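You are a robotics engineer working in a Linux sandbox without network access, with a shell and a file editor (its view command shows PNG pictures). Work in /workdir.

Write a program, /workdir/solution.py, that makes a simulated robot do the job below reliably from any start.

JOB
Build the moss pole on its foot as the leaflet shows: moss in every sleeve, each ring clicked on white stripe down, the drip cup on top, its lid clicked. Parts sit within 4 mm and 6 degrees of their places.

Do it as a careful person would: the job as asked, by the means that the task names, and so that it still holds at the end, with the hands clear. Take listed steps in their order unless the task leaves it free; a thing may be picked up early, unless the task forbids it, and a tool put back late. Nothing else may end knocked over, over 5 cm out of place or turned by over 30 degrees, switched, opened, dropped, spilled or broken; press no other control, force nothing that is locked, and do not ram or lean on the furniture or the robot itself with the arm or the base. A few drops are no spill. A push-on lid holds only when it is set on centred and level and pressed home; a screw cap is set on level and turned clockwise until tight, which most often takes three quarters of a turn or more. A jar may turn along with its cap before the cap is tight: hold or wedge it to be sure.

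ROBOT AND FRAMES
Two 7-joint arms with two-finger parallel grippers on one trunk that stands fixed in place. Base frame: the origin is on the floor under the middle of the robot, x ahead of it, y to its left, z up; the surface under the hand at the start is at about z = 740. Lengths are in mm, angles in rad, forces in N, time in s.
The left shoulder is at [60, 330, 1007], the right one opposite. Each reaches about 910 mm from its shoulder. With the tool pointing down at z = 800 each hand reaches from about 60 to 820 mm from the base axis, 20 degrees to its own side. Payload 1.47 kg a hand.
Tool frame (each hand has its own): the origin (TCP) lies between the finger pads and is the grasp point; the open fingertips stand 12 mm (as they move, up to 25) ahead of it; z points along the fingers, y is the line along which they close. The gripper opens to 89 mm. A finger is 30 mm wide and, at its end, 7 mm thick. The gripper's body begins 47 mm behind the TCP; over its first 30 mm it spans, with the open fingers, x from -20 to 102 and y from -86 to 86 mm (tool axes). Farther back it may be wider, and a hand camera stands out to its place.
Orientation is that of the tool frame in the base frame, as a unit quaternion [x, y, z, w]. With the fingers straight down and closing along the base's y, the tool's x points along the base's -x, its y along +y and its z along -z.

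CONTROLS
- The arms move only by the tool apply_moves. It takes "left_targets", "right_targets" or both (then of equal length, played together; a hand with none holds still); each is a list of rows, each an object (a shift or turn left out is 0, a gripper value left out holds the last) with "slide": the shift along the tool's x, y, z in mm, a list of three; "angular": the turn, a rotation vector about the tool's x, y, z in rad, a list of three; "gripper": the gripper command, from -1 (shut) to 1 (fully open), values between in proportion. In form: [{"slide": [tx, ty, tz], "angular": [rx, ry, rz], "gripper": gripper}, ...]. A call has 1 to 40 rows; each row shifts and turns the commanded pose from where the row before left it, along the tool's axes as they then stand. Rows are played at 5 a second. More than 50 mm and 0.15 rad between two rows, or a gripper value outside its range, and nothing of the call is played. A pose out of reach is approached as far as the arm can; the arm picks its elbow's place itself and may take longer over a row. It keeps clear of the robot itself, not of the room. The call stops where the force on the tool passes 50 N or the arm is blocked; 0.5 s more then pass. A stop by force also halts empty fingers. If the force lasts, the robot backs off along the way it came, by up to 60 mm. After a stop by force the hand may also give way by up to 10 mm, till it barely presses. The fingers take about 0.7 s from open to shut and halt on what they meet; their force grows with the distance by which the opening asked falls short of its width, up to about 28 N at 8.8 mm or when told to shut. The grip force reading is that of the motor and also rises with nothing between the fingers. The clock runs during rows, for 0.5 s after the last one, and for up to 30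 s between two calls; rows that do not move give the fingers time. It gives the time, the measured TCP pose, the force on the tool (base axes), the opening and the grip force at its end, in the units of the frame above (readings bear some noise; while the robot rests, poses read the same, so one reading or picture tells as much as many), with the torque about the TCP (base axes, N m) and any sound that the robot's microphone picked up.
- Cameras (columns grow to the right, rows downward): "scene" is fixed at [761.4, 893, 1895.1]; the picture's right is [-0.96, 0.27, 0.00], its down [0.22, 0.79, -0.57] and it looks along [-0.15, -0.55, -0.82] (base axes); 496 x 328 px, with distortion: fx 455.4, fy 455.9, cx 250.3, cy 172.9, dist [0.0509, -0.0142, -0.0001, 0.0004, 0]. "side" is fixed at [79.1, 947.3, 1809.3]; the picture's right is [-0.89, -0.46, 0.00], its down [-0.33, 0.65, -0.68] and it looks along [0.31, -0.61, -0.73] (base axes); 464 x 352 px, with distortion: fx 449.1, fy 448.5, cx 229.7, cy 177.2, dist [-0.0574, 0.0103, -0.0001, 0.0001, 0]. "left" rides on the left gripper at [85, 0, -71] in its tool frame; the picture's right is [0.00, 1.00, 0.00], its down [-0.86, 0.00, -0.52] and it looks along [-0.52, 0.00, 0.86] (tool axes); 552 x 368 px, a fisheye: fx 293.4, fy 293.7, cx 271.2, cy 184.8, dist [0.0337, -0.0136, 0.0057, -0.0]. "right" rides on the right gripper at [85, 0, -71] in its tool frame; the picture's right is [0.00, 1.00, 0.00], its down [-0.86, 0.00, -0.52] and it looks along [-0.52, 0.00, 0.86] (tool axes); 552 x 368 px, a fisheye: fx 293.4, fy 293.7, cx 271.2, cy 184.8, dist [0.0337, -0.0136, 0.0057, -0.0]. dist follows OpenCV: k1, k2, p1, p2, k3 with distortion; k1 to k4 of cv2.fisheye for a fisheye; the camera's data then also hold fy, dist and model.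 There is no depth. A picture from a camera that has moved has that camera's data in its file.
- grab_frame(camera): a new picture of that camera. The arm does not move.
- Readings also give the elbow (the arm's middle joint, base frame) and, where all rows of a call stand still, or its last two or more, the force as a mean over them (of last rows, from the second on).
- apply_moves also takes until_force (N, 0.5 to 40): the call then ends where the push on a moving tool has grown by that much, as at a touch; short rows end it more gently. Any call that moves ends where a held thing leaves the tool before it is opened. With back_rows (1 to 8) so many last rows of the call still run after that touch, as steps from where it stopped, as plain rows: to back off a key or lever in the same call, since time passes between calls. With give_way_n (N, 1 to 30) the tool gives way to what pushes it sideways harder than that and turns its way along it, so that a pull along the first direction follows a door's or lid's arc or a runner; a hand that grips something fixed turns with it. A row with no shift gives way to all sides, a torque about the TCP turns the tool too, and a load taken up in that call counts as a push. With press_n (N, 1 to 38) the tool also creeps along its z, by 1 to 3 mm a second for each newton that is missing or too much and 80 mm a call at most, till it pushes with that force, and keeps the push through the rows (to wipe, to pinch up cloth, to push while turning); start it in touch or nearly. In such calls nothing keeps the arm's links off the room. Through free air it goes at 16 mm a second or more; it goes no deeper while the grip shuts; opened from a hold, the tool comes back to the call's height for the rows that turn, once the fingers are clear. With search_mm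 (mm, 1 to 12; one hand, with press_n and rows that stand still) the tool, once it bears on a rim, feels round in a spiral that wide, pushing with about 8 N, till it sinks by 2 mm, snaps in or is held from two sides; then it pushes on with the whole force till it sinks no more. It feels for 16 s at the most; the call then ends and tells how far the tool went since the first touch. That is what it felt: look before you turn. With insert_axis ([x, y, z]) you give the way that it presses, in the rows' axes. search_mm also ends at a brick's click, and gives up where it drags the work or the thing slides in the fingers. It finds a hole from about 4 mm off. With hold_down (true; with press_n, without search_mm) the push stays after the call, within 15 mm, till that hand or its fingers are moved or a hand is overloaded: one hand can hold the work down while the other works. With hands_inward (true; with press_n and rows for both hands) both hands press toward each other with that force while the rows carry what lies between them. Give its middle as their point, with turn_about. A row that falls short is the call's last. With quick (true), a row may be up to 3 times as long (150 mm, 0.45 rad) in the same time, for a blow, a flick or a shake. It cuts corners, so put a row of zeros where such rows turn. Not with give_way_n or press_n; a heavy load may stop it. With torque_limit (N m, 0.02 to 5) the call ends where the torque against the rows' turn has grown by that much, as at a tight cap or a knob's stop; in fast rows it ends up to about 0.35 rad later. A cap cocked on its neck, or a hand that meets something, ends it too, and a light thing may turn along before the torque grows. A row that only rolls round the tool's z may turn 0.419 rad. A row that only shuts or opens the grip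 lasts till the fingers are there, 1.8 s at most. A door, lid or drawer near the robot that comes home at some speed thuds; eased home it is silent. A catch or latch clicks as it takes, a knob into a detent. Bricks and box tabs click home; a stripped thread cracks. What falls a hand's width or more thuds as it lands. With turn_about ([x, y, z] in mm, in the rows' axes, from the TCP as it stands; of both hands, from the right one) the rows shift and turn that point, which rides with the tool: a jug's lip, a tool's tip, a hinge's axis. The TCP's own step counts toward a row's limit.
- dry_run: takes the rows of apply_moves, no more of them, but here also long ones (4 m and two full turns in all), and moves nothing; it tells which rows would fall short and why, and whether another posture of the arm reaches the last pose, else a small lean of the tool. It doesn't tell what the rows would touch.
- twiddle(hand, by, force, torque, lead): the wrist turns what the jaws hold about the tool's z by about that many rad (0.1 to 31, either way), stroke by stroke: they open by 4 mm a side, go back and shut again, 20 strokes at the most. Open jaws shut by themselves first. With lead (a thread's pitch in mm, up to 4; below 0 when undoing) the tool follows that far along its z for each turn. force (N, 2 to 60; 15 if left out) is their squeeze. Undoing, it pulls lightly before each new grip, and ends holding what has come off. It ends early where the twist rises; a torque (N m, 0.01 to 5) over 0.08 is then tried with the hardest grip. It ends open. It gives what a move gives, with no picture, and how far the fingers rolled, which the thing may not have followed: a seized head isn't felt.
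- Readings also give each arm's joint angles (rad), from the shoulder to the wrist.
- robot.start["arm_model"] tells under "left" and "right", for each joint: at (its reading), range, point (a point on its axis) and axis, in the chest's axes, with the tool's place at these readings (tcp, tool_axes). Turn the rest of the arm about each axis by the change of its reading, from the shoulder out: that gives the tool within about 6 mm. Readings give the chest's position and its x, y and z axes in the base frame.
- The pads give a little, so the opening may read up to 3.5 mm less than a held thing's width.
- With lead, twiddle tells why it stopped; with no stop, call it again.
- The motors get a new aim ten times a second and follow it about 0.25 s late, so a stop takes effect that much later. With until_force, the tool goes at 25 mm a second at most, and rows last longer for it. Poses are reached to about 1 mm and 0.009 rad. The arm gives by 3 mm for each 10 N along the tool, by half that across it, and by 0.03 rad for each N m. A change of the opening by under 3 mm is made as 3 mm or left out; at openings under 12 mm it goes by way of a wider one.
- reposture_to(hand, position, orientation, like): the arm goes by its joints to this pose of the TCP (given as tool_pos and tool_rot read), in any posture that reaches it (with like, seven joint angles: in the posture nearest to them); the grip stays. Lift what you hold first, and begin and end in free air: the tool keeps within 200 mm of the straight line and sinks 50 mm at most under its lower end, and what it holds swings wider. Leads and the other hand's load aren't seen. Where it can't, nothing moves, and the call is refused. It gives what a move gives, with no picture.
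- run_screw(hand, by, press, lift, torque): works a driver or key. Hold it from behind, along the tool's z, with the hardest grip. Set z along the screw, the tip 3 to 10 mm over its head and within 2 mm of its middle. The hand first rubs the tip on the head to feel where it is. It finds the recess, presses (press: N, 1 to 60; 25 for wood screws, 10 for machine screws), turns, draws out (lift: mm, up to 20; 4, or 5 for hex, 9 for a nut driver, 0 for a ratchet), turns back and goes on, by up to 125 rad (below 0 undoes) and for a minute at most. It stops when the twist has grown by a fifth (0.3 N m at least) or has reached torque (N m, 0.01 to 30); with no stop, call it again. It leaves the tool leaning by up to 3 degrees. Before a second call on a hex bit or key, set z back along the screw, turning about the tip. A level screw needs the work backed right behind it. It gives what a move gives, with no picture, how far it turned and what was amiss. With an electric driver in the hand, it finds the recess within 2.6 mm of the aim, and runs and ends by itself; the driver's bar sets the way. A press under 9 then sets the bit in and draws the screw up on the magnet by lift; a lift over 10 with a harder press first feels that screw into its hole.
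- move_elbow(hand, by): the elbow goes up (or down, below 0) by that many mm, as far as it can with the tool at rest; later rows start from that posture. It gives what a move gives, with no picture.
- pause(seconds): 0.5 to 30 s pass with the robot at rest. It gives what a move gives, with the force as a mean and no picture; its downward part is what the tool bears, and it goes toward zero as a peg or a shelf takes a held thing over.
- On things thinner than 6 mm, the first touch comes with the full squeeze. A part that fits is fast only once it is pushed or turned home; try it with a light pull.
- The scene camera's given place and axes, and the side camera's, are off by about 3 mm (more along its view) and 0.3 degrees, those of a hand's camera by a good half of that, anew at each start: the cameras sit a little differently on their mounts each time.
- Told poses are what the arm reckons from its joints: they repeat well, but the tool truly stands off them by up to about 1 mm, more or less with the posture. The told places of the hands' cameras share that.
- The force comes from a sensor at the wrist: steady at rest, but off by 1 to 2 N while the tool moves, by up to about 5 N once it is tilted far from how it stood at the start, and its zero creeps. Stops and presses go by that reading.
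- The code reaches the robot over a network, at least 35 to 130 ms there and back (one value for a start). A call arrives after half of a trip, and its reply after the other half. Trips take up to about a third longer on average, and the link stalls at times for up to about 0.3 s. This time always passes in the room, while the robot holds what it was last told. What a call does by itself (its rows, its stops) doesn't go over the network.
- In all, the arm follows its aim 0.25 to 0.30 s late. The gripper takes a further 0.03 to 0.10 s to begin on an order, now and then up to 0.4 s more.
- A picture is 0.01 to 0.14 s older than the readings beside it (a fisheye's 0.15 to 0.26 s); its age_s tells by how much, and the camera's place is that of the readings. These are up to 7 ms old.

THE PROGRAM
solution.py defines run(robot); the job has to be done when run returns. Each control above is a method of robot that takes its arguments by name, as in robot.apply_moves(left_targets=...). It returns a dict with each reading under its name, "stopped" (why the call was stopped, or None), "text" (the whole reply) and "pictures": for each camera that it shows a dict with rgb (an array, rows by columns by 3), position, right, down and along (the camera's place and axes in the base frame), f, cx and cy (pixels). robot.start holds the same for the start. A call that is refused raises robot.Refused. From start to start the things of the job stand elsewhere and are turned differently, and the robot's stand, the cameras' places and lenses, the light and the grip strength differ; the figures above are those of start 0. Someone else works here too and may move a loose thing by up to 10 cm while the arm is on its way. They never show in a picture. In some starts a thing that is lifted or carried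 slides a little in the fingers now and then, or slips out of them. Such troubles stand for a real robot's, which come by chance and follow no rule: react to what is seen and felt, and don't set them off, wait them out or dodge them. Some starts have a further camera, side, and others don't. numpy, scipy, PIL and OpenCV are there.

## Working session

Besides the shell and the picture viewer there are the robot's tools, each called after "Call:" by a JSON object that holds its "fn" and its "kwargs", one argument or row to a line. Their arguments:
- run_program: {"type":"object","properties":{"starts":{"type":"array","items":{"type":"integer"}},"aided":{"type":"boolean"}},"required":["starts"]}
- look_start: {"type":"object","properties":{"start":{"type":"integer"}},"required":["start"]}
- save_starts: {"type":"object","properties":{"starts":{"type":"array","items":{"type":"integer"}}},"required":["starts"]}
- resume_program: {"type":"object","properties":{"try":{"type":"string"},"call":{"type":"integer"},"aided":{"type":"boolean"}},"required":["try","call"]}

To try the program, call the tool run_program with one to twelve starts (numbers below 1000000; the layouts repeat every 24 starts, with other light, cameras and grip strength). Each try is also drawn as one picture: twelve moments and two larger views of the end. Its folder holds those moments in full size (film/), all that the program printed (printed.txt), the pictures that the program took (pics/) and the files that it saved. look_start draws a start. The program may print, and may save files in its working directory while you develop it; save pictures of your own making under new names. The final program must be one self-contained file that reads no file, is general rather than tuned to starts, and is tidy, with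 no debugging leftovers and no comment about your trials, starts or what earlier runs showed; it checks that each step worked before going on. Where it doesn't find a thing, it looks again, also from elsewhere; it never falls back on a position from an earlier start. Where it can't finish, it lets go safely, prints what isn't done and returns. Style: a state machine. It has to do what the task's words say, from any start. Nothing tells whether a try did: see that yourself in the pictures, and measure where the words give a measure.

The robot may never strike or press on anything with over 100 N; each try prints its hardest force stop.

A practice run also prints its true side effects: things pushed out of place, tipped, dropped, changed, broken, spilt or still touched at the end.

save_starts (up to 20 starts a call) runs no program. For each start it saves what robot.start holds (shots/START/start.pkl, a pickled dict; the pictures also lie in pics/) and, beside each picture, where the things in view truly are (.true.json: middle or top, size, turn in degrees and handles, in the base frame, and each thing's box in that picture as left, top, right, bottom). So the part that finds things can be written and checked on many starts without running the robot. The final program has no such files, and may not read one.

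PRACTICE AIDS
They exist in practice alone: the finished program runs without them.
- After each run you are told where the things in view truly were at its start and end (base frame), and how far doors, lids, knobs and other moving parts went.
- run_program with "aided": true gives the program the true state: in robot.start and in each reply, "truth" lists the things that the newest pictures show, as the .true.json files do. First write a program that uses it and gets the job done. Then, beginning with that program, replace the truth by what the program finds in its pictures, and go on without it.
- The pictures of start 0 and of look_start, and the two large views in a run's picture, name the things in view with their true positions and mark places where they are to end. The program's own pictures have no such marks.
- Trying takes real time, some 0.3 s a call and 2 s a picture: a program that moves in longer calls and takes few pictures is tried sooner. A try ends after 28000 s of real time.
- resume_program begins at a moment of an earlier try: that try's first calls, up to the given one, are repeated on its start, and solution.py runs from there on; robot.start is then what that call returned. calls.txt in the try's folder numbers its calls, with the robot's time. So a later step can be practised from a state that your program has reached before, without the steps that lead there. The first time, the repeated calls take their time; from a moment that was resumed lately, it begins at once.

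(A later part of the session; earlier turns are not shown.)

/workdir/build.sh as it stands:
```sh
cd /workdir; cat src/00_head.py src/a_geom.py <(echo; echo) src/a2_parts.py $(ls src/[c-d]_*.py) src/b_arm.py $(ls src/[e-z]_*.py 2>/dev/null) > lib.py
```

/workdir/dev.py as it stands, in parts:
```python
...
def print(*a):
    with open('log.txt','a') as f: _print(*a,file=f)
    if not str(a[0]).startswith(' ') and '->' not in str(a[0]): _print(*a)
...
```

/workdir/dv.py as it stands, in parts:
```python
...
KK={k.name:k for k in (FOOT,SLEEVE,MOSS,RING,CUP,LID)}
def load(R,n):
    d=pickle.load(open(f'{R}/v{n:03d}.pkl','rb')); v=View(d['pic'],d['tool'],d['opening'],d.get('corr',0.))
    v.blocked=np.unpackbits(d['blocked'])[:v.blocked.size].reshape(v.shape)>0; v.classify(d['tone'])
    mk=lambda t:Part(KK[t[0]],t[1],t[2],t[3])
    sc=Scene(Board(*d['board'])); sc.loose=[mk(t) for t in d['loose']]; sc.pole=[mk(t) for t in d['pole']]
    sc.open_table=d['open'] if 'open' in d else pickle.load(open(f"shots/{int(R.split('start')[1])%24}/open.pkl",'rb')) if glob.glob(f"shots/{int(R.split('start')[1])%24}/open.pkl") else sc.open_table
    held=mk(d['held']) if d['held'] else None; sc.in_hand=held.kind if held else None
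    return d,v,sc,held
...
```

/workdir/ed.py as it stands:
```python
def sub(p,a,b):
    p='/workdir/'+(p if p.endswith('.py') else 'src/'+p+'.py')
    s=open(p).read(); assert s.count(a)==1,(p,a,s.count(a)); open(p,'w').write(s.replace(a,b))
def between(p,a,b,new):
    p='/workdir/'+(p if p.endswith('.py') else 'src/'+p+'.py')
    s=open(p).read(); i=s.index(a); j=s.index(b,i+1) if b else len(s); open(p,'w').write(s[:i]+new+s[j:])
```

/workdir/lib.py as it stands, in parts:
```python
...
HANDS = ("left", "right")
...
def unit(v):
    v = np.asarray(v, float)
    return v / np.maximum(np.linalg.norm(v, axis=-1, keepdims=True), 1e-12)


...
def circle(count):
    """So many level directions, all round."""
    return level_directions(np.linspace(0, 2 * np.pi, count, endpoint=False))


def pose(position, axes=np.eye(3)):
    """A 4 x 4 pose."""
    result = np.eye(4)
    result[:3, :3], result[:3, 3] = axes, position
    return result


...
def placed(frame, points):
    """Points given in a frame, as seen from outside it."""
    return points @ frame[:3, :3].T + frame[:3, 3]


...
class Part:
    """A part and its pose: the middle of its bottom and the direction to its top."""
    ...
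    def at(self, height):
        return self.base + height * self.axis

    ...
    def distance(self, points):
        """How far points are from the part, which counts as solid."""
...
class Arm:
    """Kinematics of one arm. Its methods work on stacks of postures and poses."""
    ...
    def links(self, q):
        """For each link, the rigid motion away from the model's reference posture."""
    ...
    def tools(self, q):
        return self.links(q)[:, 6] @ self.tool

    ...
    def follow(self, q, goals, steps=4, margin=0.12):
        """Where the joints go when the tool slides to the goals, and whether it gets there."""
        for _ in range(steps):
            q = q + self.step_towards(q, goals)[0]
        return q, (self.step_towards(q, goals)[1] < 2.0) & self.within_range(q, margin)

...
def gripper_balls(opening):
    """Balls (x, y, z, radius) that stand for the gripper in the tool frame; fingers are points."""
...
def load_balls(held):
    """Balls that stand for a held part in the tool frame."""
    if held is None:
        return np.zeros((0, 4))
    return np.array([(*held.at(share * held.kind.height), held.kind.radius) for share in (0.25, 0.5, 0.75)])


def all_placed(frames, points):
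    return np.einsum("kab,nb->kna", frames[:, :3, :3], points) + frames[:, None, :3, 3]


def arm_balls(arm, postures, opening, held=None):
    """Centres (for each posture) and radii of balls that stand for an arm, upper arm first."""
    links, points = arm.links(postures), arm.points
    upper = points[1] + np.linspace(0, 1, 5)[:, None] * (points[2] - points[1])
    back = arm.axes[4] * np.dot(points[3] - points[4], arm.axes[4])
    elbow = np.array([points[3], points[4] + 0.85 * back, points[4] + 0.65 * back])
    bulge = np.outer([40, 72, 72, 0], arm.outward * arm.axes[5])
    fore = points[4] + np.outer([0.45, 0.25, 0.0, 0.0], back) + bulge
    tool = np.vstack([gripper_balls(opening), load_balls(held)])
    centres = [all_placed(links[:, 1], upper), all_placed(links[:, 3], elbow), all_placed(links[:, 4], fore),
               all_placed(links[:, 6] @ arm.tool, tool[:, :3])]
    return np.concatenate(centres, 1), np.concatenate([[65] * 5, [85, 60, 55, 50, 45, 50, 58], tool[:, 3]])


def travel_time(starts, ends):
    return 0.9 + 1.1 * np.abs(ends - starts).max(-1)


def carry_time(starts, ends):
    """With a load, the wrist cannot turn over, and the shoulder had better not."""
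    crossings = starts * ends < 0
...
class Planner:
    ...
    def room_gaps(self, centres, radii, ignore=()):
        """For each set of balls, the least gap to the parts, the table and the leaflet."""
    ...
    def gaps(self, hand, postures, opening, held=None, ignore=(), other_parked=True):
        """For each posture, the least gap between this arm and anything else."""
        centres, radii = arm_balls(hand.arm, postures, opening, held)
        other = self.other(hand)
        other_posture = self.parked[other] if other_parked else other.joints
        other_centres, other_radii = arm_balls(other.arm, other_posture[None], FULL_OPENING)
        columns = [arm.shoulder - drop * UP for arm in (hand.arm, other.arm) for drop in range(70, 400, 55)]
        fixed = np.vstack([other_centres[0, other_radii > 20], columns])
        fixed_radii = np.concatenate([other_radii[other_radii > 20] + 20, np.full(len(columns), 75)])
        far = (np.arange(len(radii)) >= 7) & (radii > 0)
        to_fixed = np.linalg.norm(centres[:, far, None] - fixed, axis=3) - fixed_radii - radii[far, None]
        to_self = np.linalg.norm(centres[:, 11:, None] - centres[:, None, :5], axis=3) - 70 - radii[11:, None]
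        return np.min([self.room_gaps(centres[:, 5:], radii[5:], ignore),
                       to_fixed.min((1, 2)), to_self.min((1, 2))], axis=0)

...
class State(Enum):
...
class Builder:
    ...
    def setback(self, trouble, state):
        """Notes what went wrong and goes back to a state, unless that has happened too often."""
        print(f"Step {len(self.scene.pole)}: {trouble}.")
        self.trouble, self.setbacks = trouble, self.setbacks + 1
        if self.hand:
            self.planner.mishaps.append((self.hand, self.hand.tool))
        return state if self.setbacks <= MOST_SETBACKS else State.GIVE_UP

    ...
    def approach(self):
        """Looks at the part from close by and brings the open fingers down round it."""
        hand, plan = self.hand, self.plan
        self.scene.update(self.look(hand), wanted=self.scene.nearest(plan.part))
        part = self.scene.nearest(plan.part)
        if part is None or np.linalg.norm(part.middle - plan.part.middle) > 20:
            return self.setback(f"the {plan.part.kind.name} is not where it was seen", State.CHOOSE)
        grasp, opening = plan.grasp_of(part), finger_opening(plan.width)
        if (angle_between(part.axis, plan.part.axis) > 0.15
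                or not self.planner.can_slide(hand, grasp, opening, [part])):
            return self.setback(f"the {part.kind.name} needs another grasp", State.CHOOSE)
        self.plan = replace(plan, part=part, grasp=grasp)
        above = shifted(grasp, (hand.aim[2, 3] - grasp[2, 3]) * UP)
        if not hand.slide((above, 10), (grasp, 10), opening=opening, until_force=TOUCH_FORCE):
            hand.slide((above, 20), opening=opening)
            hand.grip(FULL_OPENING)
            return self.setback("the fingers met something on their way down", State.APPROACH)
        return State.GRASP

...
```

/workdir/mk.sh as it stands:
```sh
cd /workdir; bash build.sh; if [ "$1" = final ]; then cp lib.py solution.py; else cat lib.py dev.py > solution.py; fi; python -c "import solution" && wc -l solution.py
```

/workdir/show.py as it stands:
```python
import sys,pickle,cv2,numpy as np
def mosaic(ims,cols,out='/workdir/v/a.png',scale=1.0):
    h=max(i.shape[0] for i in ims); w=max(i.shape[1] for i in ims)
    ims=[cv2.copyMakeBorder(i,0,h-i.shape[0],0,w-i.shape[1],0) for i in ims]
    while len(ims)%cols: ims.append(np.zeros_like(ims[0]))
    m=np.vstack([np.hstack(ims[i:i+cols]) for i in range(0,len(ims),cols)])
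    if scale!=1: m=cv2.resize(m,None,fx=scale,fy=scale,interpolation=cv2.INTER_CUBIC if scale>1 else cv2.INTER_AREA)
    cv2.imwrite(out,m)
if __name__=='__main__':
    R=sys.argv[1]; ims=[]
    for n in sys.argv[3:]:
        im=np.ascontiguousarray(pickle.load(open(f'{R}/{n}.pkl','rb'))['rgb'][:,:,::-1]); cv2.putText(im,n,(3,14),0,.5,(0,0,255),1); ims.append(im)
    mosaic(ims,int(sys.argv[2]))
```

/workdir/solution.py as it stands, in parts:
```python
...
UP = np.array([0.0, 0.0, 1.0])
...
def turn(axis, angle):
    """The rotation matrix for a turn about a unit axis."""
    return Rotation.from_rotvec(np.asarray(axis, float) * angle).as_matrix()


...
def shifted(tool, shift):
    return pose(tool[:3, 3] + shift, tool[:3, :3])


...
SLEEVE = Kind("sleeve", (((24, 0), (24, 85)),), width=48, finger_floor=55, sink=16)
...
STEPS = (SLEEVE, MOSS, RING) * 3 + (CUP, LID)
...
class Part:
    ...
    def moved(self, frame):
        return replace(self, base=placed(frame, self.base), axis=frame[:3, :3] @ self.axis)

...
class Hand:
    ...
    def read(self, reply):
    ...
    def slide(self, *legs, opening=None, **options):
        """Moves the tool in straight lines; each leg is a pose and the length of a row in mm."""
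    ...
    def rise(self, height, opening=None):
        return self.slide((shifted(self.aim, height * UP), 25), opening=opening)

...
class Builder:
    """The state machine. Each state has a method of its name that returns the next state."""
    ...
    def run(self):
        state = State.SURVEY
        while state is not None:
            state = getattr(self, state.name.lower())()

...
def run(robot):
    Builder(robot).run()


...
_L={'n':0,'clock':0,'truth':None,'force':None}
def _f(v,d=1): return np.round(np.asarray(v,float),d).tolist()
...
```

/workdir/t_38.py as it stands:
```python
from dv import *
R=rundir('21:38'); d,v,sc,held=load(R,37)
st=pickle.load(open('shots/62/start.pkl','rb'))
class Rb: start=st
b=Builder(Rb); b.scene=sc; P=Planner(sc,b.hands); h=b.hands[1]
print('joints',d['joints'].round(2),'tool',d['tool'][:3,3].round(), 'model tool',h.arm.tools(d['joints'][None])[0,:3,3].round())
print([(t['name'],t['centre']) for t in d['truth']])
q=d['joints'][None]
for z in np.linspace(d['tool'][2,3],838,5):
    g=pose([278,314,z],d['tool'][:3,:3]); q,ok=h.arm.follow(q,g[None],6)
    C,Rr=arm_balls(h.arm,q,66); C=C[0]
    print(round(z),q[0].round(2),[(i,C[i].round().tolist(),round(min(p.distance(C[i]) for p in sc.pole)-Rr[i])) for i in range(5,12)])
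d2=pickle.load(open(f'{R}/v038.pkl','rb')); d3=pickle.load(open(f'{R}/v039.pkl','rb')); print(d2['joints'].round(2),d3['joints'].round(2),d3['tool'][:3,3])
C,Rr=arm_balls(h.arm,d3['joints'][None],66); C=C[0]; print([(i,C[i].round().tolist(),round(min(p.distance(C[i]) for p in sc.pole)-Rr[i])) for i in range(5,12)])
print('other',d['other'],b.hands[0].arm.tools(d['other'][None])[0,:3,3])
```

View /workdir/runs/021_start38/film/09_314s.png

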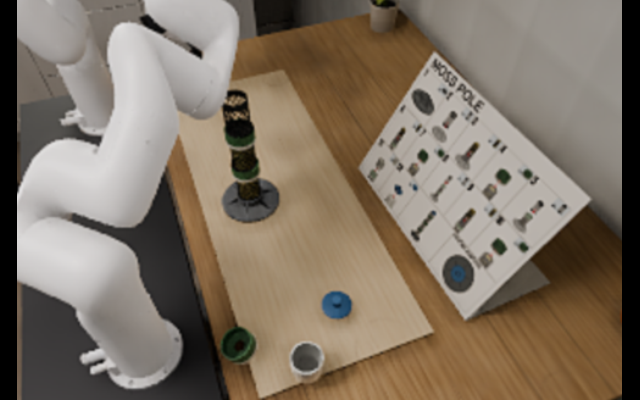

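```bash
cd /workdir && cat > t_elbow.py <<'E'
from dv import *
rows=[]
for R in [r for a in sys.argv[1:] for r in sorted(glob.glob(f'runs/{int(a):03d}_*'))]:
    s=int(R.split('start')[1]); s2=[k for k in (s,s%24,s%24+48) if glob.glob(f'shots/{k}/start.pkl')][0]
    st=pickle.load(open(f'shots/{s2}/start.pkl','rb')); arms={h:Arm(st,h) for h in HANDS}
    D=[pickle.load(open(f,'rb')) for f in sorted(glob.glob(R+'/v*.pkl'))]
    for n,(a,b) in enumerate(zip(D,D[1:])):
        if (a['state'],b['state']) in(('approach','grasp'),('aim','check')):
            A=arms[a['hand']]; q=a['joints'][None]; t0=A.tools(q)[0]; t1=A.tools(b['joints'][None])[0]
            for sh in (.25,.5,.75,1): q,_=A.follow(q,pose(t0[:3,3]+sh*(t1[:3,3]-t0[:3,3]),t1[:3,:3])[None],6)
            Cp,_=arm_balls(A,q,80); Cr,Rr=arm_balls(A,b['joints'][None],80); e=Cr[0,5]-Cp[0,5]
            pole=[Part(KK[t[0]],t[1],t[2],t[3]) for t in b['pole']]
            gap=min((p.distance(Cr[0,:12])-Rr[:12]).min() for p in pole)
            rows.append((np.linalg.norm(e),e.round().tolist(),round(gap),R[5:],n+1,a['state'],a['hand'],a['joints'].round(1).tolist(),Cr[0,5].round().tolist()))
rows.sort(key=lambda r:-r[0]); print(len(rows),np.percentile([r[0] for r in rows],[50,90,99]))
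for r in rows[:12]: print(r[1:])
print(); rows.sort(key=lambda r:r[2])
for r in rows[:8]: print(r[1:])
E
OMP_NUM_THREADS=1 python t_elbow.py 20 21 22
```

```text
509 [ 2.41386313  5.66531857 12.71878707]
([-66.0, 115.0, -2.0], 262, '020_start28', 43, 'aim', 'right', [-0.9, -0.3, 1.2, 1.8, 0.2, 1.4, -0.8], [99.0, -226.0, 1283.0])
([-16.0, -27.0, -6.0], 276, '021_start34', 44, 'aim', 'left', [1.8, 0.4, -1.3, 1.5, 0.3, 1.6, 2.6], [56.0, 252.0, 1294.0])
([-15.0, -24.0, -4.0], 277, '021_start36', 44, 'aim', 'left', [1.8, 0.4, -1.3, 1.4, 0.3, 1.6, 2.6], [67.0, 256.0, 1295.0])
([12.0, -22.0, -5.0], 276, '020_start29', 43, 'aim', 'right', [-0.7, 0.4, 1.3, 1.4, -0.4, 1.6, -2.3], [123.0, -369.0, 1295.0])
([-13.0, 7.0, 3.0], 105, '021_start34', 38, 'approach', 'right', [0.1, -0.3, 1.0, 2.5, 0.4, 0.9, 0.6], [141.0, -280.0, 1289.0])
([8.0, -9.0, -4.0], 259, '020_start29', 47, 'aim', 'right', [-0.8, 0.4, 1.4, 1.4, -0.4, 1.6, -2.6], [123.0, -403.0, 1288.0])
([8.0, -9.0, -4.0], 262, '021_start25', 40, 'aim', 'right', [2.0, -0.3, -1.2, 1.8, -0.3, 1.4, 0.8], [174.0, -344.0, 1282.0])
([-6.0, -10.0, 3.0], 251, '020_start27', 43, 'approach', 'right', [0.4, -0.3, -1.0, 2.5, -0.4, 0.9, 1.0], [160.0, -326.0, 1287.0])
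([-7.0, -9.0, -3.0], 310, '021_start34', 8, 'aim', 'left', [-1.2, -0.4, 2.0, 2.1, 0.4, 0.9, 1.8], [68.0, 230.0, 1287.0])
([-8.0, 7.0, 3.0], 261, '022_start47', 15, 'aim', 'right', [2.5, -0.2, -1.6, 2.3, -0.3, 0.9, 1.9], [141.0, -350.0, 1293.0])
([-7.0, 9.0, 2.0], 250, '020_start31', 11, 'aim', 'right', [-0.5, -0.3, 1.1, 2.2, 0.3, 1.1, 0.5], [134.0, -317.0, 1295.0])
([6.0, 8.0, 3.0], 253, '020_start31', 39, 'aim', 'left', [2.0, 0.3, -1.2, 1.6, 0.1, 1.4, 1.3], [79.0, 205.0, 1276.0])

([-2.0, -2.0, 1.0], 14, '022_start45', 41, 'approach', 'left', [0.2, 0.7, 0.7, 1.5, -0.5, 1.1, 2.1], [280.0, 237.0, 1184.0])
([-1.0, -0.0, 1.0], 16, '021_start37', 37, 'approach', 'left', [0.9, 1.1, 0.8, 0.9, -0.5, 1.0, -0.6], [204.0, 75.0, 1058.0])
([-0.0, -0.0, 1.0], 18, '022_start47', 43, 'approach', 'left', [0.5, 1.2, 1.3, 0.8, -1.2, 1.6, 2.3], [307.0, 169.0, 1048.0])
([2.0, 1.0, -2.0], 21, '021_start38', 42, 'approach', 'left', [0.9, 0.9, 0.7, 1.2, -0.6, 0.9, -0.8], [199.0, 91.0, 1117.0])
([-2.0, -3.0, 1.0], 39, '022_start47', 47, 'approach', 'left', [0.0, 0.5, 0.7, 1.7, -0.4, 1.0, 2.5], [265.0, 283.0, 1217.0])
([-1.0, 0.0, 1.0], 43, '021_start38', 38, 'approach', 'right', [0.8, 1.0, 0.9, 1.0, -0.7, 1.4, 0.8], [224.0, -109.0, 1120.0])
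([-0.0, -0.0, 3.0], 44, '021_start36', 34, 'approach', 'right', [0.8, 1.4, 1.5, 0.8, -1.4, 1.5, 0.1], [236.0, -93.0, 1044.0])
([-2.0, 1.0, 1.0], 44, '022_start44', 34, 'approach', 'right', [0.1, 0.3, 1.0, 2.0, -0.3, 1.0, 2.2], [211.0, -268.0, 1256.0])
```

```bash
cd /workdir && cat >> t_38.py <<'E'
A=h.arm; q=d['joints'][None]
for z in (870,855,843.6): q,ok=A.follow(q,pose([278,314,z],d['tool'][:3,:3])[None],6)
L=np.linalg.inv(A.links(q)[0,3]); rim=placed(L,np.array([324,-68,1022])+24*circle(8))
off=(A.points[4]-A.points[3]); off=off-A.axes[4]*(off@A.axes[4])
print('offset',np.linalg.norm(off)); F=np.array([A.axes[4],unit(off),A.axes[3]])
print(((rim-A.points[3])@F.T).round()); print('handed',np.cross(F[0],F[1])@F[2])
for hh in b.hands:
    A=hh.arm; off=(A.points[4]-A.points[3]); off=off-A.axes[4]*(off@A.axes[4]); print(hh.name,np.cross(A.axes[4],unit(off))@A.axes[3],A.outward,A.at[4],A.axes[3]@A.axes[5])
E
python t_38.py | tail -12; cat > t_balls.py <<'E'
from tv import *
ims=[]
for s,c in ((0,'scene'),(0,'side'),(8,'scene'),(15,'scene')):
    d=pickle.load(open(f'shots/{s}/start.pkl','rb')); p=d['pictures'][c]; k=1.6
    im=cv2.resize(np.ascontiguousarray(p['rgb'][:,:,::-1]),None,fx=k,fy=k,interpolation=cv2.INTER_CUBIC)
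    for h in HANDS:
        a=Arm(d,h); C,R=arm_balls(a,np.array([d[h+'_joint angles']]),89); n=len(R)-len(gripper_balls(89))+8; C=C[0,:n]; R=R[:n]
        L=(C-p['position'])@np.column_stack([p['right'],p['down'],p['along']])
        for l,r in zip(L,R): cv2.circle(im,(int(k*(p['cx']+p['f']*l[0]/l[2])),int(k*(p['cy']+p['f']*l[1]/l[2]))),int(k*p['f']*r/l[2]),(0,0,255) if h=='left' else (255,0,0),1,cv2.LINE_AA)
    ims.append(cv2.resize(im,(794,525)))
mosaic(ims,2)
E
python t_balls.py
```

```text
offset 77.59195349128099
[[  54.   42. -136.]
 [  71.   39. -130.]
 [  78.   27. -118.]
 [  72.   13. -108.]
 [  55.    5. -106.]
 [  39.    8. -113.]
 [  31.   20. -124.]
 [  37.   34. -134.]]
handed -0.9999999971614557
left 0.9999990956456287 1.0 -0.25639 0.9673190566596925
right -0.9999999971614557 -1.0 -0.18675 0.9825984786543592
```

View /workdir/v/a.png

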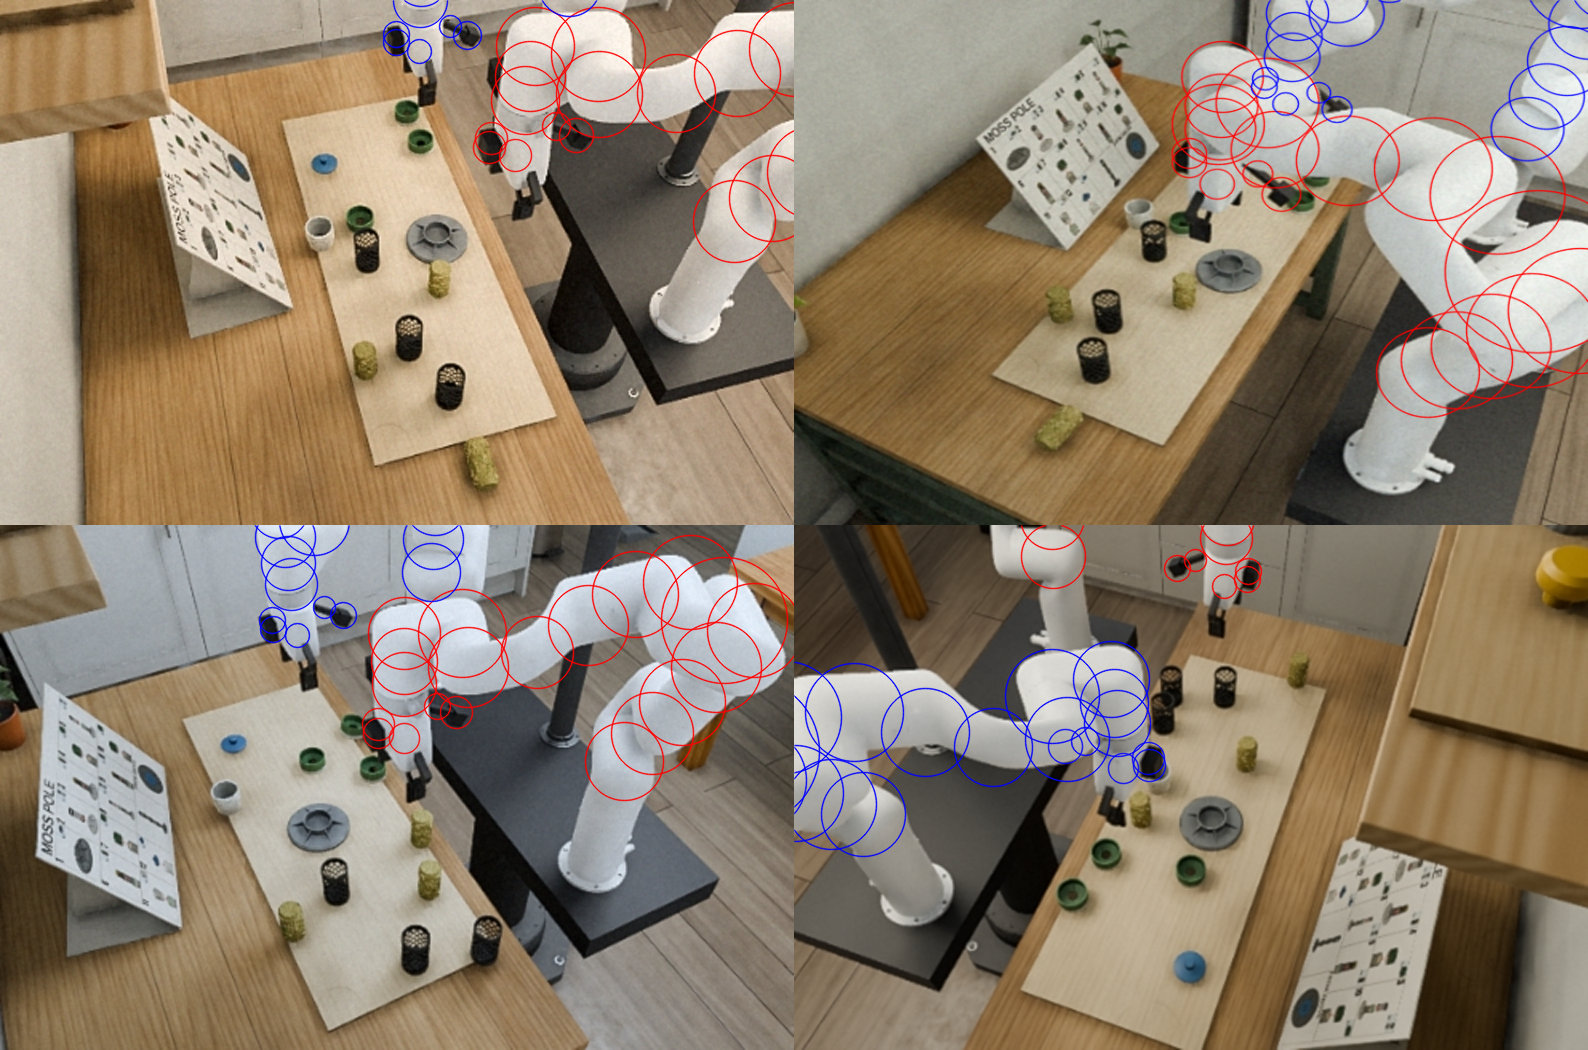

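```bash
cd /workdir && cat > e_tmp.py <<'E'
from ed import *
between('f_plan','def arm_balls(arm, postures, opening, held=None):','def travel_time','''def arm_balls(arm, postures, opening, held=None):
    """Centres (for each posture) and radii of balls that stand for an arm.

    There are five for the upper arm, four for the elbow and five for the forearm; then the tool's.
    """
    links, points = arm.links(postures), arm.points
    upper = points[1] + np.linspace(0, 1, 5)[:, None] * (points[2] - points[1])
    back = arm.axes[4] * np.dot(points[3] - points[4], arm.axes[4])
    elbow = (points[3] + np.outer([0, 0, 0.6, 1], points[4] + 0.85 * back - points[3])
             + np.outer([0, 85, 60, 0], arm.outward * arm.axes[3]))
    fore = (points[4] + np.outer([0.65, 0.45, 0.25, 0, 0], back)
            + np.outer([0, 40, 72, 72, 0], arm.outward * arm.axes[5]))
    tool = np.vstack([gripper_balls(opening), load_balls(held)])
    centres = [all_placed(links[:, 1], upper), all_placed(links[:, 3], elbow), all_placed(links[:, 4], fore),
               all_placed(links[:, 6] @ arm.tool, tool[:, :3])]
    radii = [[70] * 5, [90, 72, 70, 68], [62, 58, 52, 58, 60], tool[:, 3]]
    return np.concatenate(centres, 1), np.concatenate(radii)


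''')
sub('f_plan','''        far = (np.arange(len(radii)) >= 7) & (radii > 0)
''','''        far = (np.arange(len(radii)) >= 9) & (radii > 0)
''')
sub('f_plan','''np.linalg.norm(centres[:, 11:, None] - centres[:, None, :5], axis=3) - 70 - radii[11:, None]''','''np.linalg.norm(centres[:, 13:, None] - centres[:, None, :5], axis=3) - 70 - radii[13:, None]''')
sub('f_plan','''self.room_gaps(centres[:, 5:], radii[5:], ignore)''','''self.room_gaps(centres[:, 3:], radii[3:], ignore)''')
E
python e_tmp.py; bash mk.sh; python t_balls.py; sed -i 's/range(5,12)/range(3,14)/g' t_38.py; python t_38.py | sed -n 3,9p | cut -c1-330; cat t_plan.py
```

```text
1948 solution.py
889 [ 0.78  1.07  1.03  0.98 -0.86  1.46  0.79] [(3, [198.0, -194.0, 1112.0], 107), (4, [243.0, -149.0, 1147.0], 83), (5, [221.0, -108.0, 1123.0], 43), (6, [277.0, -115.0, 1059.0], -17), (7, [295.0, -79.0, 1105.0], 13), (8, [280.0, -51.0, 1168.0], 80), (9, [279.0, 17.0, 1160.0], 96), (10, [319.0, 85.0, 1153.0], 129), (11, [350.0
876 [ 0.77  1.08  1.02  1.   -0.87  1.43  0.8 ] [(3, [200.0, -195.0, 1110.0], 105), (4, [246.0, -150.0, 1144.0], 80), (5, [224.0, -109.0, 1120.0], 39), (6, [279.0, -117.0, 1056.0], -19), (7, [298.0, -79.0, 1100.0], 8), (8, [282.0, -50.0, 1163.0], 75), (9, [282.0, 18.0, 1153.0], 90), (10, [321.0, 86.0, 1144.0], 123), (11, [352.0,
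863 [ 0.76  1.1   1.02  1.03 -0.88  1.41  0.81] [(3, [201.0, -195.0, 1107.0], 103), (4, [249.0, -150.0, 1141.0], 76), (5, [227.0, -109.0, 1116.0], 35), (6, [282.0, -118.0, 1052.0], -22), (7, [300.0, -80.0, 1096.0], 4), (8, [285.0, -49.0, 1157.0], 69), (9, [284.0, 19.0, 1146.0], 83), (10, [322.0, 87.0, 1135.0], 118), (11, [353.0,
851 [ 0.76  1.11  1.01  1.04 -0.89  1.39  0.81] [(3, [203.0, -195.0, 1105.0], 101), (4, [251.0, -150.0, 1138.0], 73), (5, [229.0, -109.0, 1113.0], 30), (6, [284.0, -120.0, 1048.0], -25), (7, [303.0, -80.0, 1090.0], -2), (8, [288.0, -48.0, 1152.0], 63), (9, [286.0, 20.0, 1139.0], 77), (10, [324.0, 88.0, 1126.0], 113), (11, [354.0
838 [ 0.75  1.12  1.01  1.06 -0.89  1.36  0.82] [(3, [205.0, -194.0, 1102.0], 98), (4, [253.0, -149.0, 1134.0], 69), (5, [231.0, -109.0, 1109.0], 26), (6, [285.0, -121.0, 1044.0], -27), (7, [304.0, -80.0, 1085.0], -7), (8, [290.0, -46.0, 1146.0], 57), (9, [287.0, 21.0, 1131.0], 71), (10, [325.0, 89.0, 1117.0], 109), (11, [355.0,
[ 0.8   1.01  0.91  1.02 -0.75  1.41  0.77] [ 0.79  1.06  0.87  1.1  -0.77  1.28  0.79] [276.  312.1 829.5]
[(3, [196.0, -194.0, 1114.0], 109), (4, [241.0, -148.0, 1149.0], 86), (5, [224.0, -109.0, 1120.0], 39), (6, [285.0, -125.0, 1063.0], -13), (7, [299.0, -81.0, 1103.0], 11), (8, [278.0, -43.0, 1159.0], 72), (9, [277.0, 22.0, 1139.0], 81), (10, [317.0, 88.0, 1120.0], 110), (11, [349.0, 154.0, 1101.0], 166), (12, [348.0, 237.0, 1077
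from tv import *
import sys
class FR:
    def __init__(s,d): s.start=d
def truescene(s):
    T=starttruth(s); sc=Scene(tboard(T))
    for t in T:
        k=KN.get(t['name'].split()[-1])
        if not k: continue
        c=np.array(t['centre'],float); ax=UP
        if t['tilt']>80: ax=np.array([0,1.,0])
        elif t['tilt']>5: ax=turn([0,1,0],-np.radians(t['tilt']))@UP
        p=sc.rested(Part(k,np.zeros(3)).centred(c,ax))
        (sc.pole if k is FOOT else sc.loose).append(p)
    sc.open_table=pickle.load(open(f'shots/{s}/open.pkl','rb'))
    return sc
def go(pl,h,q):
    w=next(pl.ways(h,q),None); t=0
    if w is None: h.joints=q; return 99,'NOWAY'
    for v in w: t+=travel_time(h.joints,v); h.joints=v
    return t,len(w)
def sim(s,verbose):
    d=pickle.load(open(f'shots/{s}/start.pkl','rb')); sc=truescene(s); H=[Hand(FR(d),h) for h in HANDS]; pl=Planner(sc,H); log=[]; T=0; t0=time.time()
    for h in H: T+=go(pl,h,pl.parked[h])[0]
    for it in range(20):
        if not sc.steps_left: break
        for p in pl.choices():
            h=p.hand; o=pl.other(h); h.opening=89
            t1,n0=go(pl,o,pl.parked[o]) if np.abs(o.joints-pl.parked[o]).max()>.05 else (0,0)
            if next(pl.ways(h,p.posture),None) is not None: break
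            log.append('skip')
        else: log.append('NOPLAN '+sc.steps_left[0].name); break
        t2,n1=go(pl,h,p.posture)
        sc.loose.remove(p.part); h.held=p.part.moved(np.linalg.inv(p.grasp)); h.opening=p.part.kind.width
        h.joints=h.arm.follow(h.joints[None],shifted(p.grasp,UP*110)[None],8)[0][0]
        st=pl.spot_stops(h,h.held,p.width) if p.relay else pl.pole_stops(h,h.held)
        if st is None: log.append('NODROP'); break
        cc=st.costs+carry_time(h.joints,st.postures); i=np.argmin(cc); log+=['INF']*int(np.isinf(cc[i])); t3,n2=go(pl,h,st.postures[i])
        if p.relay: sc.loose.append(sc.rested(h.held.moved(st.tools[i])))
        else: sc.pole.append(sc.next_place())
        tilt=angle_between(h.held.axis,-UP); h.held=None; h.opening=89
        h.joints=h.arm.follow(h.joints[None],shifted(st.tools[i],UP*60)[None],8)[0][0]; T+=t1+t2+t3
        odd=p.relay or tilt>.3 or p.posture[5]<0 or 'NOWAY' in (n0,n1,n2) or p.cost>18 or max(n0,n1,n2,key=str)==3
        if odd or verbose: log.append(f"[{it}{p.part.kind.name} {h.name[0]} {p.part.base[:2].round().astype(int).tolist()}{' RELAY' if p.relay else ''} t{tilt:.1f}{' over' if p.posture[5]<0 else ''} c{p.cost-np.linalg.norm(p.part.base-sc.pole[0].base)/60:.0f} w{n0}{n1}{n2}]")
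    return f"{s} T{T:.0f} cpu{time.time()-t0:.0f} "+' '.join(log)
if __name__=='__main__':
    from multiprocessing import Pool
    S=list(map(int,sys.argv[1:])) or range(24)
    with Pool(2) as P:
        for r in P.starmap(sim,[(s,len(S)<4) for s in S]): print(r)
```

View /workdir/v/a.png

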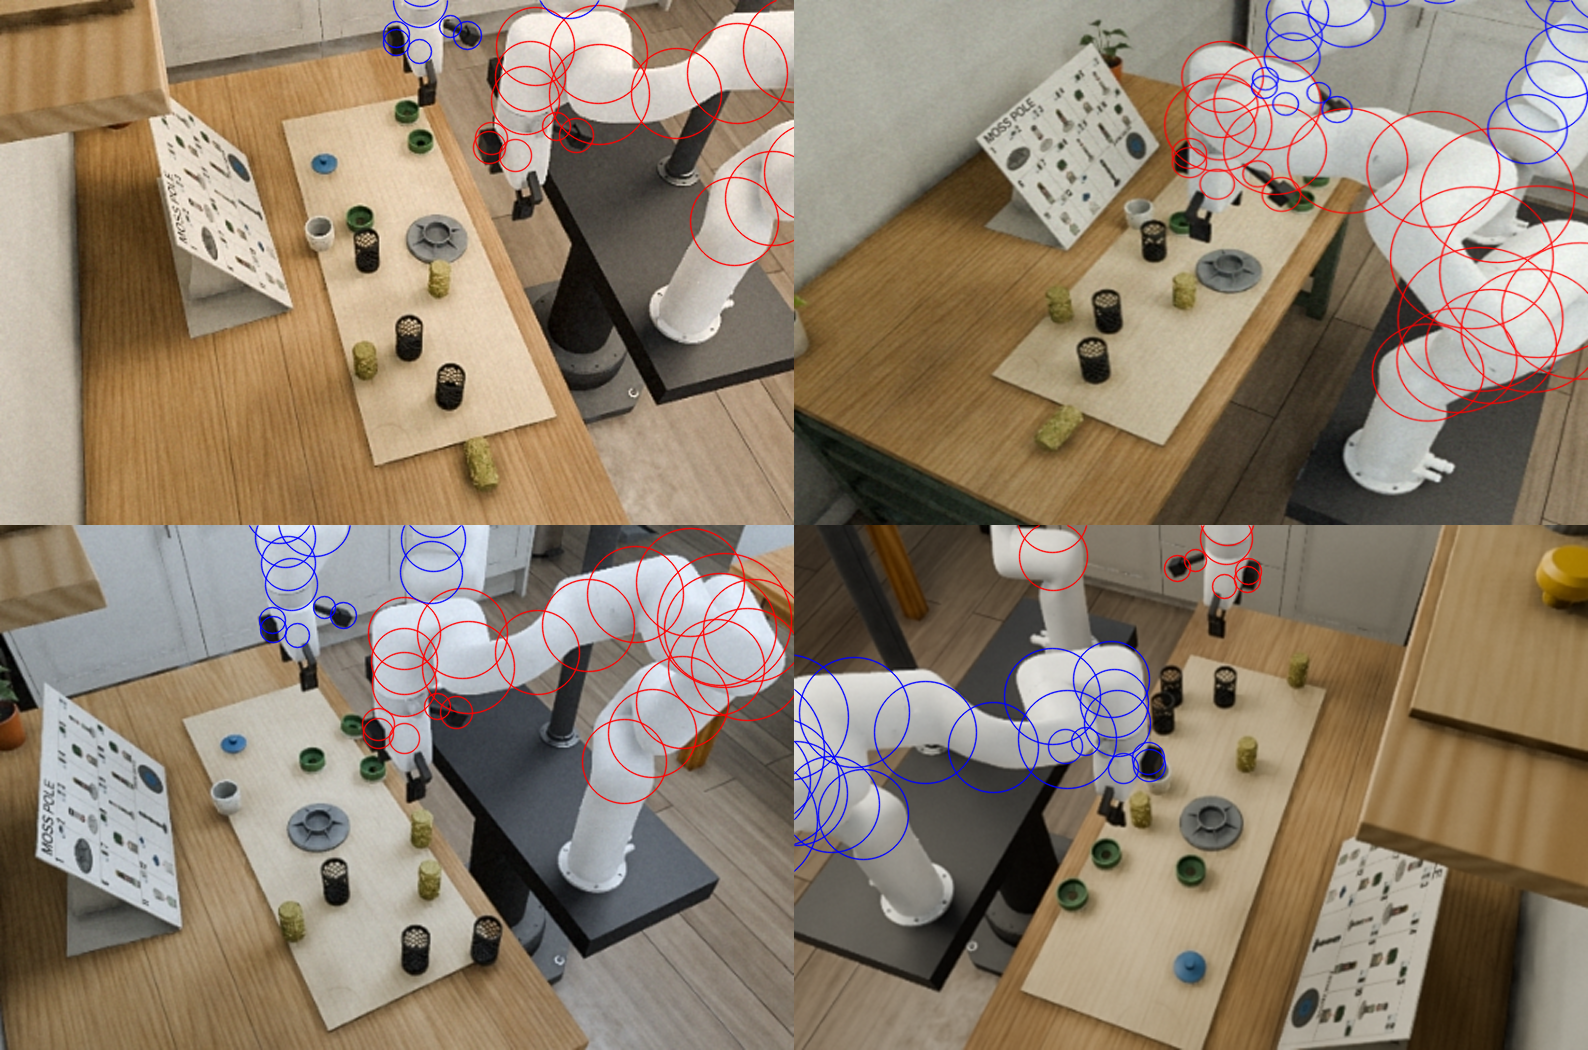

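```bash
cd /workdir && python - <<'E'
from ed import *
sub('f_plan','[62, 58, 52, 58, 60]','[62, 58, 52, 66, 66]')
sub('g_build','''            return self.setback("the fingers met something on their way down", State.APPROACH)''','''            return self.setback("the hand met something on its way down", State.CHOOSE)''')
E
bash mk.sh; OMP_NUM_THREADS=1 timeout 570 python t_plan.py
```

```text
1948 solution.py
0 T81 cpu28 [7moss l [522, 470] RELAY t1.1 c7 w012]
1 T79 cpu32 
2 T73 cpu27 [7moss l [515, 315] t0.4 c9 w012]
3 T71 cpu33 [9cup r [261, -447] t0.4 c19 w022]
4 T93 cpu33 [7moss l [381, 352] RELAY t1.1 c10 w011] [9ring r [353, -401] t0.0 c13 w022]
5 T71 cpu29 
6 T88 cpu31 [8ring r [329, -408] t0.0 c14 w022]
7 T91 cpu34 [8ring l [294, -349] t0.2 c13 w011]
8 T78 cpu33 [6sleeve r [347, 405] t0.4 c9 w121]
9 T83 cpu35 [7moss l [431, 318] RELAY t1.1 c9 w112] [9ring r [277, -493] t0.0 c13 w112]
10 T93 cpu37 [6sleeve l [317, 448] t0.4 c11 w022] [10lid l [398, -277] t0.0 c9 w031]
11 T82 cpu33 [3sleeve l [383, 444] t0.4 c9 w112] [6sleeve r [271, 414] t0.4 c9 w121] [8ring l [266, -374] t0.2 c16 w121]
12 T92 cpu32 [8ring l [246, -383] t0.2 c14 w121] [10lid r [369, -375] t0.0 c13 w112]
13 T74 cpu34 skip [8ring l [219, -426] t0.4 c23 w012]
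14 T104 cpu35 [6sleeve l [377, 382] RELAY t1.1 c9 w111] [9ring l [217, -386] t0.4 c27 w121] [10cup r [308, -463] t0.0 c12 w112]
15 T74 cpu31 
16 T78 cpu32 
17 T87 cpu35 [5ring l [265, -300] t0.2 c13 w121] [8ring r [350, -361] t0.0 c14 w022]
18 T80 cpu31 [7moss l [584, 265] t0.4 c8 w112] [9cup l [312, -359] t0.4 c10 w121]
19 T94 cpu28 [4moss r [375, 352] t0.4 c8 w121] [6sleeve l [514, 428] RELAY t1.1 c10 w011] [8moss l [434, 418] RELAY t1.1 c6 w021] [10ring l [369, -335] t0.2 c13 w011]
20 T86 cpu30 [8ring l [235, -429] t0.4 c21 w122]
21 T89 cpu34 [5ring r [327, -372] t0.0 c13 w012] [8ring r [246, -459] t0.2 c20 w112]
22 T81 cpu26 [7moss r [352, 404] t0.4 c9 w121]
23 T88 cpu26 [8ring r [284, -429] t0.0 c15 w011] [10lid r [371, -416] t0.0 c12 w112]
```

```bash
cd /workdir && cat > dev4.py <<'E'


# ---- practice only: lets sleeves go askew to exercise the straightening ----
_lg=Builder.let_go
_rng=np.random.default_rng(1)
def _lg2(self):
    h=self.hand
    if _L['state']=='seat' and h.held.kind is SLEEVE:
        a=_rng.uniform(0,6.28); off=np.array([np.cos(a),np.sin(a),0])*_rng.uniform(5,8)
        t=h.tool[:3,:3].T@off
        if abs(t[0])<3: off=off+h.tool[:3,0]*5
        h.slide((shifted(h.aim,off+1.5*UP),1.5)); print('  DRAG',_f(off),_f(h.tool[:3,:3].T@off),_L['force'])
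    _lg(self)
Builder.let_go=_lg2
_ck=Builder.check
def _ck2(self):
    r=_ck(self); p=self.scene.pole[0].base
    print('  TRUE',_f(self.askew),[(t['name'].split()[-1],t['centre'],t['tilt']) for t in _L['truth'] if np.hypot(t['centre'][0]-p[0],t['centre'][1]-p[1])<25 and t['name'].split()[-1] in('sleeve','foot')])
    return r
Builder.check=_ck2
E
cat dev4.py >> solution.py
```

```text
(no output)
```

Call:
{"fn": "run_program", "kwargs": {
  "starts": [42,3],
  "aided": true
}}

```text
start 42: the program ran to its end; ended at 396 s after 248 calls; force stops 0; side effects: none; picture: runs/028_start42/film.png
truly, at the start (base frame, mm): cast pole foot middle [513.0, -178.0, 763.0], turned -76.0 degrees; black mesh sleeve middle [549.0, -31.0, 791.0], turned -154.0 degrees; pressed moss core middle [610.0, 179.0, 788.0], turned 13.0 degrees; black mesh sleeve middle [352.0, 300.0, 791.0], turned 11.0 degrees; pressed moss core middle [584.0, 265.0, 788.0], turned -141.0 degrees; black mesh sleeve middle [476.0, 193.0, 791.0], turned -125.0 degrees; pressed moss core middle [336.0, 217.0, 788.0], turned 73.0 degrees; white drip cup middle [305.0, -359.0, 770.0], turned 99.0 degrees; green joining ring middle [552.0, -357.0, 763.0], turned -80.0 degrees; green joining ring middle [354.0, -101.0, 763.0], turned 47.0 degrees; green joining ring middle [349.0, -474.0, 763.0], turned -66.0 degrees; blue drip lid middle [552.0, -476.0, 762.0], turned 28.0 degrees; moss pole kit board middle [475.0, -112.0, 744.0], turned -89.0 degrees
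truly, at the end (base frame, mm): cast pole foot middle [513.0, -178.0, 763.0], turned -76.0 degrees; black mesh sleeve middle [514.0, -178.0, 803.0], turned 174.0 degrees; pressed moss core middle [512.0, -178.0, 803.0], turned -73.0 degrees; black mesh sleeve middle [513.0, -178.0, 979.0], turned -72.0 degrees; pressed moss core middle [513.0, -178.0, 979.0], turned -146.0 degrees; black mesh sleeve middle [513.0, -178.0, 891.0], turned -155.0 degrees; pressed moss core middle [512.0, -177.0, 891.0], turned 31.0 degrees; white drip cup middle [513.0, -178.0, 1050.0], turned 155.0 degrees; green joining ring middle [513.0, -178.0, 939.0], turned -53.0 degrees; green joining ring middle [514.0, -178.0, 851.0], turned 76.0 degrees; green joining ring middle [513.0, -178.0, 1027.0], turned 10.0 degrees; blue drip lid middle [513.0, -178.0, 1082.0], turned 43.0 degrees
The moss pole is built.

start 3: the program ran to its end; ended at 419 s after 250 calls; force stops 0; side effects: none; picture: runs/028_start3/film.png
truly, at the start (base frame, mm): cast pole foot middle [345.0, -124.0, 763.0], turned -92.0 degrees; black mesh sleeve middle [578.0, 56.0, 791.0], turned -76.0 degrees; pressed moss core middle [296.0, 12.0, 788.0], turned 70.0 degrees; black mesh sleeve middle [546.0, -205.0, 791.0], turned -74.0 degrees; pressed moss core middle [310.0, 78.0, 788.0], turned -15.0 degrees; black mesh sleeve middle [397.0, 178.0, 791.0], turned -122.0 degrees; pressed moss core middle [410.0, 56.0, 788.0], turned 82.0 degrees; white drip cup middle [255.0, -447.0, 770.0], turned -167.0 degrees; green joining ring middle [284.0, -326.0, 763.0], turned -1.0 degrees; green joining ring middle [401.0, -381.0, 763.0], turned 70.0 degrees; green joining ring middle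 [374.0, -541.0, 763.0], turned 82.0 degrees; blue drip lid middle [499.0, -466.0, 762.0], turned -84.0 degrees; moss pole kit board middle [430.0, -160.0, 744.0], turned -90.0 degrees; moss pole leaflet middle [775.0, -309.0, 873.0], turned -101.0 degrees
truly, at the end (base frame, mm): cast pole foot middle [345.0, -124.0, 763.0], turned -92.0 degrees; black mesh sleeve middle [345.0, -124.0, 803.0], turned -107.0 degrees; pressed moss core middle [346.0, -125.0, 891.0], turned 98.0 degrees; black mesh sleeve middle [345.0, -124.0, 891.0], turned -42.0 degrees; pressed moss core middle [345.0, -126.0, 979.0], turned -85.0 degrees; black mesh sleeve middle [345.0, -125.0, 979.0], turned -159.0 degrees; pressed moss core middle [346.0, -124.0, 803.0], turned 32.0 degrees; white drip cup middle [345.0, -125.0, 1050.0], turned 178.0 degrees; green joining ring middle [345.0, -124.0, 851.0], turned -17.0 degrees; green joining ring middle [345.0, -124.0, 939.0], turned 101.0 degrees; green joining ring middle [345.0, -125.0, 1027.0], turned 160.0 degrees; blue drip lid middle [345.0, -125.0, 1082.0], turned -23.0 degrees
Step 9: the ring is not between the fingers.
Step 9: the ring is not where it was seen.
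The moss pole is built.
```

```bash
cd /workdir && grep -h -E "DRAG|straighten|TRUE" runs/028_*/log.txt | awk '/DRAG/{c=0} {if(c<4)print; c++}' | cut -c1-240
```

```text
  DRAG [-7.8, -0.6, 0.0] [-7.7, -1.5, -0.2] [5.1, 0.1, 0.0]
  TRUE [0.5, 0.5, 0.0] [('foot', [345.0, -124.0, 763.0], 0), ('sleeve', [345.0, -124.0, 803.0], 0)]
  TRUE [0.4, -0.0, 0.0] [('foot', [345.0, -124.0, 763.0], 0), ('sleeve', [345.0, -124.0, 803.0], 0)]
  TRUE [0.0, -0.7, 0.0] [('foot', [345.0, -124.0, 763.0], 0), ('sleeve', [345.0, -124.0, 803.0], 0)]
  DRAG [4.8, 6.2, 0.0] [-4.7, 6.2, 1.1] [0.0, -0.5, 1.6]
  TRUE [-0.4, 0.1, 0.0] [('foot', [345.0, -124.0, 763.0], 0), ('sleeve', [345.0, -124.0, 803.0], 0), ('sleeve', [345.0, -124.0, 892.0], 0)]
  TRUE [-0.3, -1.0, 0.0] [('foot', [345.0, -124.0, 763.0], 0), ('sleeve', [345.0, -124.0, 803.0], 0), ('sleeve', [345.0, -125.0, 891.0], 0)]
  TRUE [-0.3, 0.6, 0.0] [('foot', [345.0, -124.0, 763.0], 0), ('sleeve', [345.0, -124.0, 803.0], 0), ('sleeve', [345.0, -125.0, 891.0], 0)]
  DRAG [-2.4, 5.8, 0.0] [-5.0, -3.8, -0.1] [0.1, -0.3, -0.3]
  TRUE [2.0, -0.9, 0.0] [('foot', [345.0, -124.0, 763.0], 0), ('sleeve', [345.0, -124.0, 803.0], 0), ('sleeve', [345.0, -125.0, 891.0], 0), ('sleeve', [346.0, -125.0, 980.0], 0)]
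  TRUE [-0.3, 0.1, 0.0] [('foot', [345.0, -124.0, 763.0], 0), ('sleeve', [345.0, -124.0, 803.0], 0), ('sleeve', [345.0, -125.0, 891.0], 0), ('sleeve', [345.0, -125.0, 979.0], 0)]
  TRUE [-0.4, -0.5, 0.0] [('foot', [345.0, -124.0, 763.0], 0), ('sleeve', [345.0, -124.0, 803.0], 0), ('sleeve', [345.0, -125.0, 891.0], 0), ('sleeve', [345.0, -125.0, 979.0], 0)]
  DRAG [-7.8, -0.6, 0.0] [-7.7, -1.5, -0.1] [3.1, -1.2, -0.7]
  TRUE [0.3, 0.1, 0.0] [('foot', [513.0, -178.0, 763.0], 0), ('sleeve', [513.0, -178.0, 803.0], 0)]
  TRUE [-0.6, -0.4, 0.0] [('foot', [513.0, -178.0, 763.0], 0), ('sleeve', [513.0, -178.0, 803.0], 0)]
  TRUE [-0.4, 0.8, 0.0] [('foot', [513.0, -178.0, 763.0], 0), ('sleeve', [513.0, -178.0, 803.0], 0)]
  DRAG [4.8, 6.2, 0.0] [-7.8, 0.9, 0.0] [-0.3, -1.3, 1.8]
  TRUE [0.7, 0.0, 0.0] [('foot', [513.0, -178.0, 763.0], 0), ('sleeve', [513.0, -178.0, 803.0], 0), ('sleeve', [513.0, -178.0, 892.0], 0)]
  TRUE [0.3, 0.5, 0.0] [('foot', [513.0, -178.0, 763.0], 0), ('sleeve', [513.0, -178.0, 803.0], 0), ('sleeve', [513.0, -178.0, 891.0], 0)]
  TRUE [-0.1, 0.7, 0.0] [('foot', [513.0, -178.0, 763.0], 0), ('sleeve', [514.0, -178.0, 803.0], 0), ('sleeve', [513.0, -178.0, 891.0], 0)]
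  DRAG [-2.4, 5.8, 0.0] [-4.9, 3.8, -1.0] [0.1, -0.2, 0.5]
  TRUE [0.5, -1.0, 0.0] [('foot', [513.0, -178.0, 763.0], 0), ('sleeve', [513.0, -178.0, 803.0], 0), ('sleeve', [514.0, -178.0, 980.0], 0), ('sleeve', [513.0, -178.0, 891.0], 0)]
  TRUE [-0.0, -0.7, 0.0] [('foot', [513.0, -178.0, 763.0], 0), ('sleeve', [513.0, -178.0, 803.0], 0), ('sleeve', [514.0, -178.0, 979.0], 0), ('sleeve', [513.0, -178.0, 891.0], 0)]
  TRUE [-0.5, -0.3, 0.0] [('foot', [513.0, -178.0, 763.0], 0), ('sleeve', [513.0, -178.0, 803.0], 0), ('sleeve', [513.0, -178.0, 979.0], 0), ('sleeve', [513.0, -178.0, 891.0], 0)]
```

```bash
cd /workdir && python - <<'E'
s=open('dev4.py').read()
a=s.index("        a=_rng"); b=s.index("    _lg(self)")
s=s[:a]+"""        a=_rng.uniform(0,6.28); p=h.held.moved(h.tool).at(8); Rm=turn([np.cos(a),np.sin(a),0],.15)
        h.rise(5); g=pose(p-Rm@p,Rm)@h.aim; h.slide((g,1.5)); h.slide((shifted(g,-8*UP),1.5),until_force=14); print('  DRAG',_f(np.degrees(a)),_L['force'])
"""+s[b:]+"\nSTEPS=STEPS[:5]\n_run=run\ndef run(robot):\n    global _rng\n    _rng=np.random.default_rng(int(abs(robot.start['left_tool_pos'][0])*10)); _run(robot)\n"
open('dev4.py','w').write(s)
E
bash mk.sh; cat dev4.py >> solution.py
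```

```text
1948 solution.py
```

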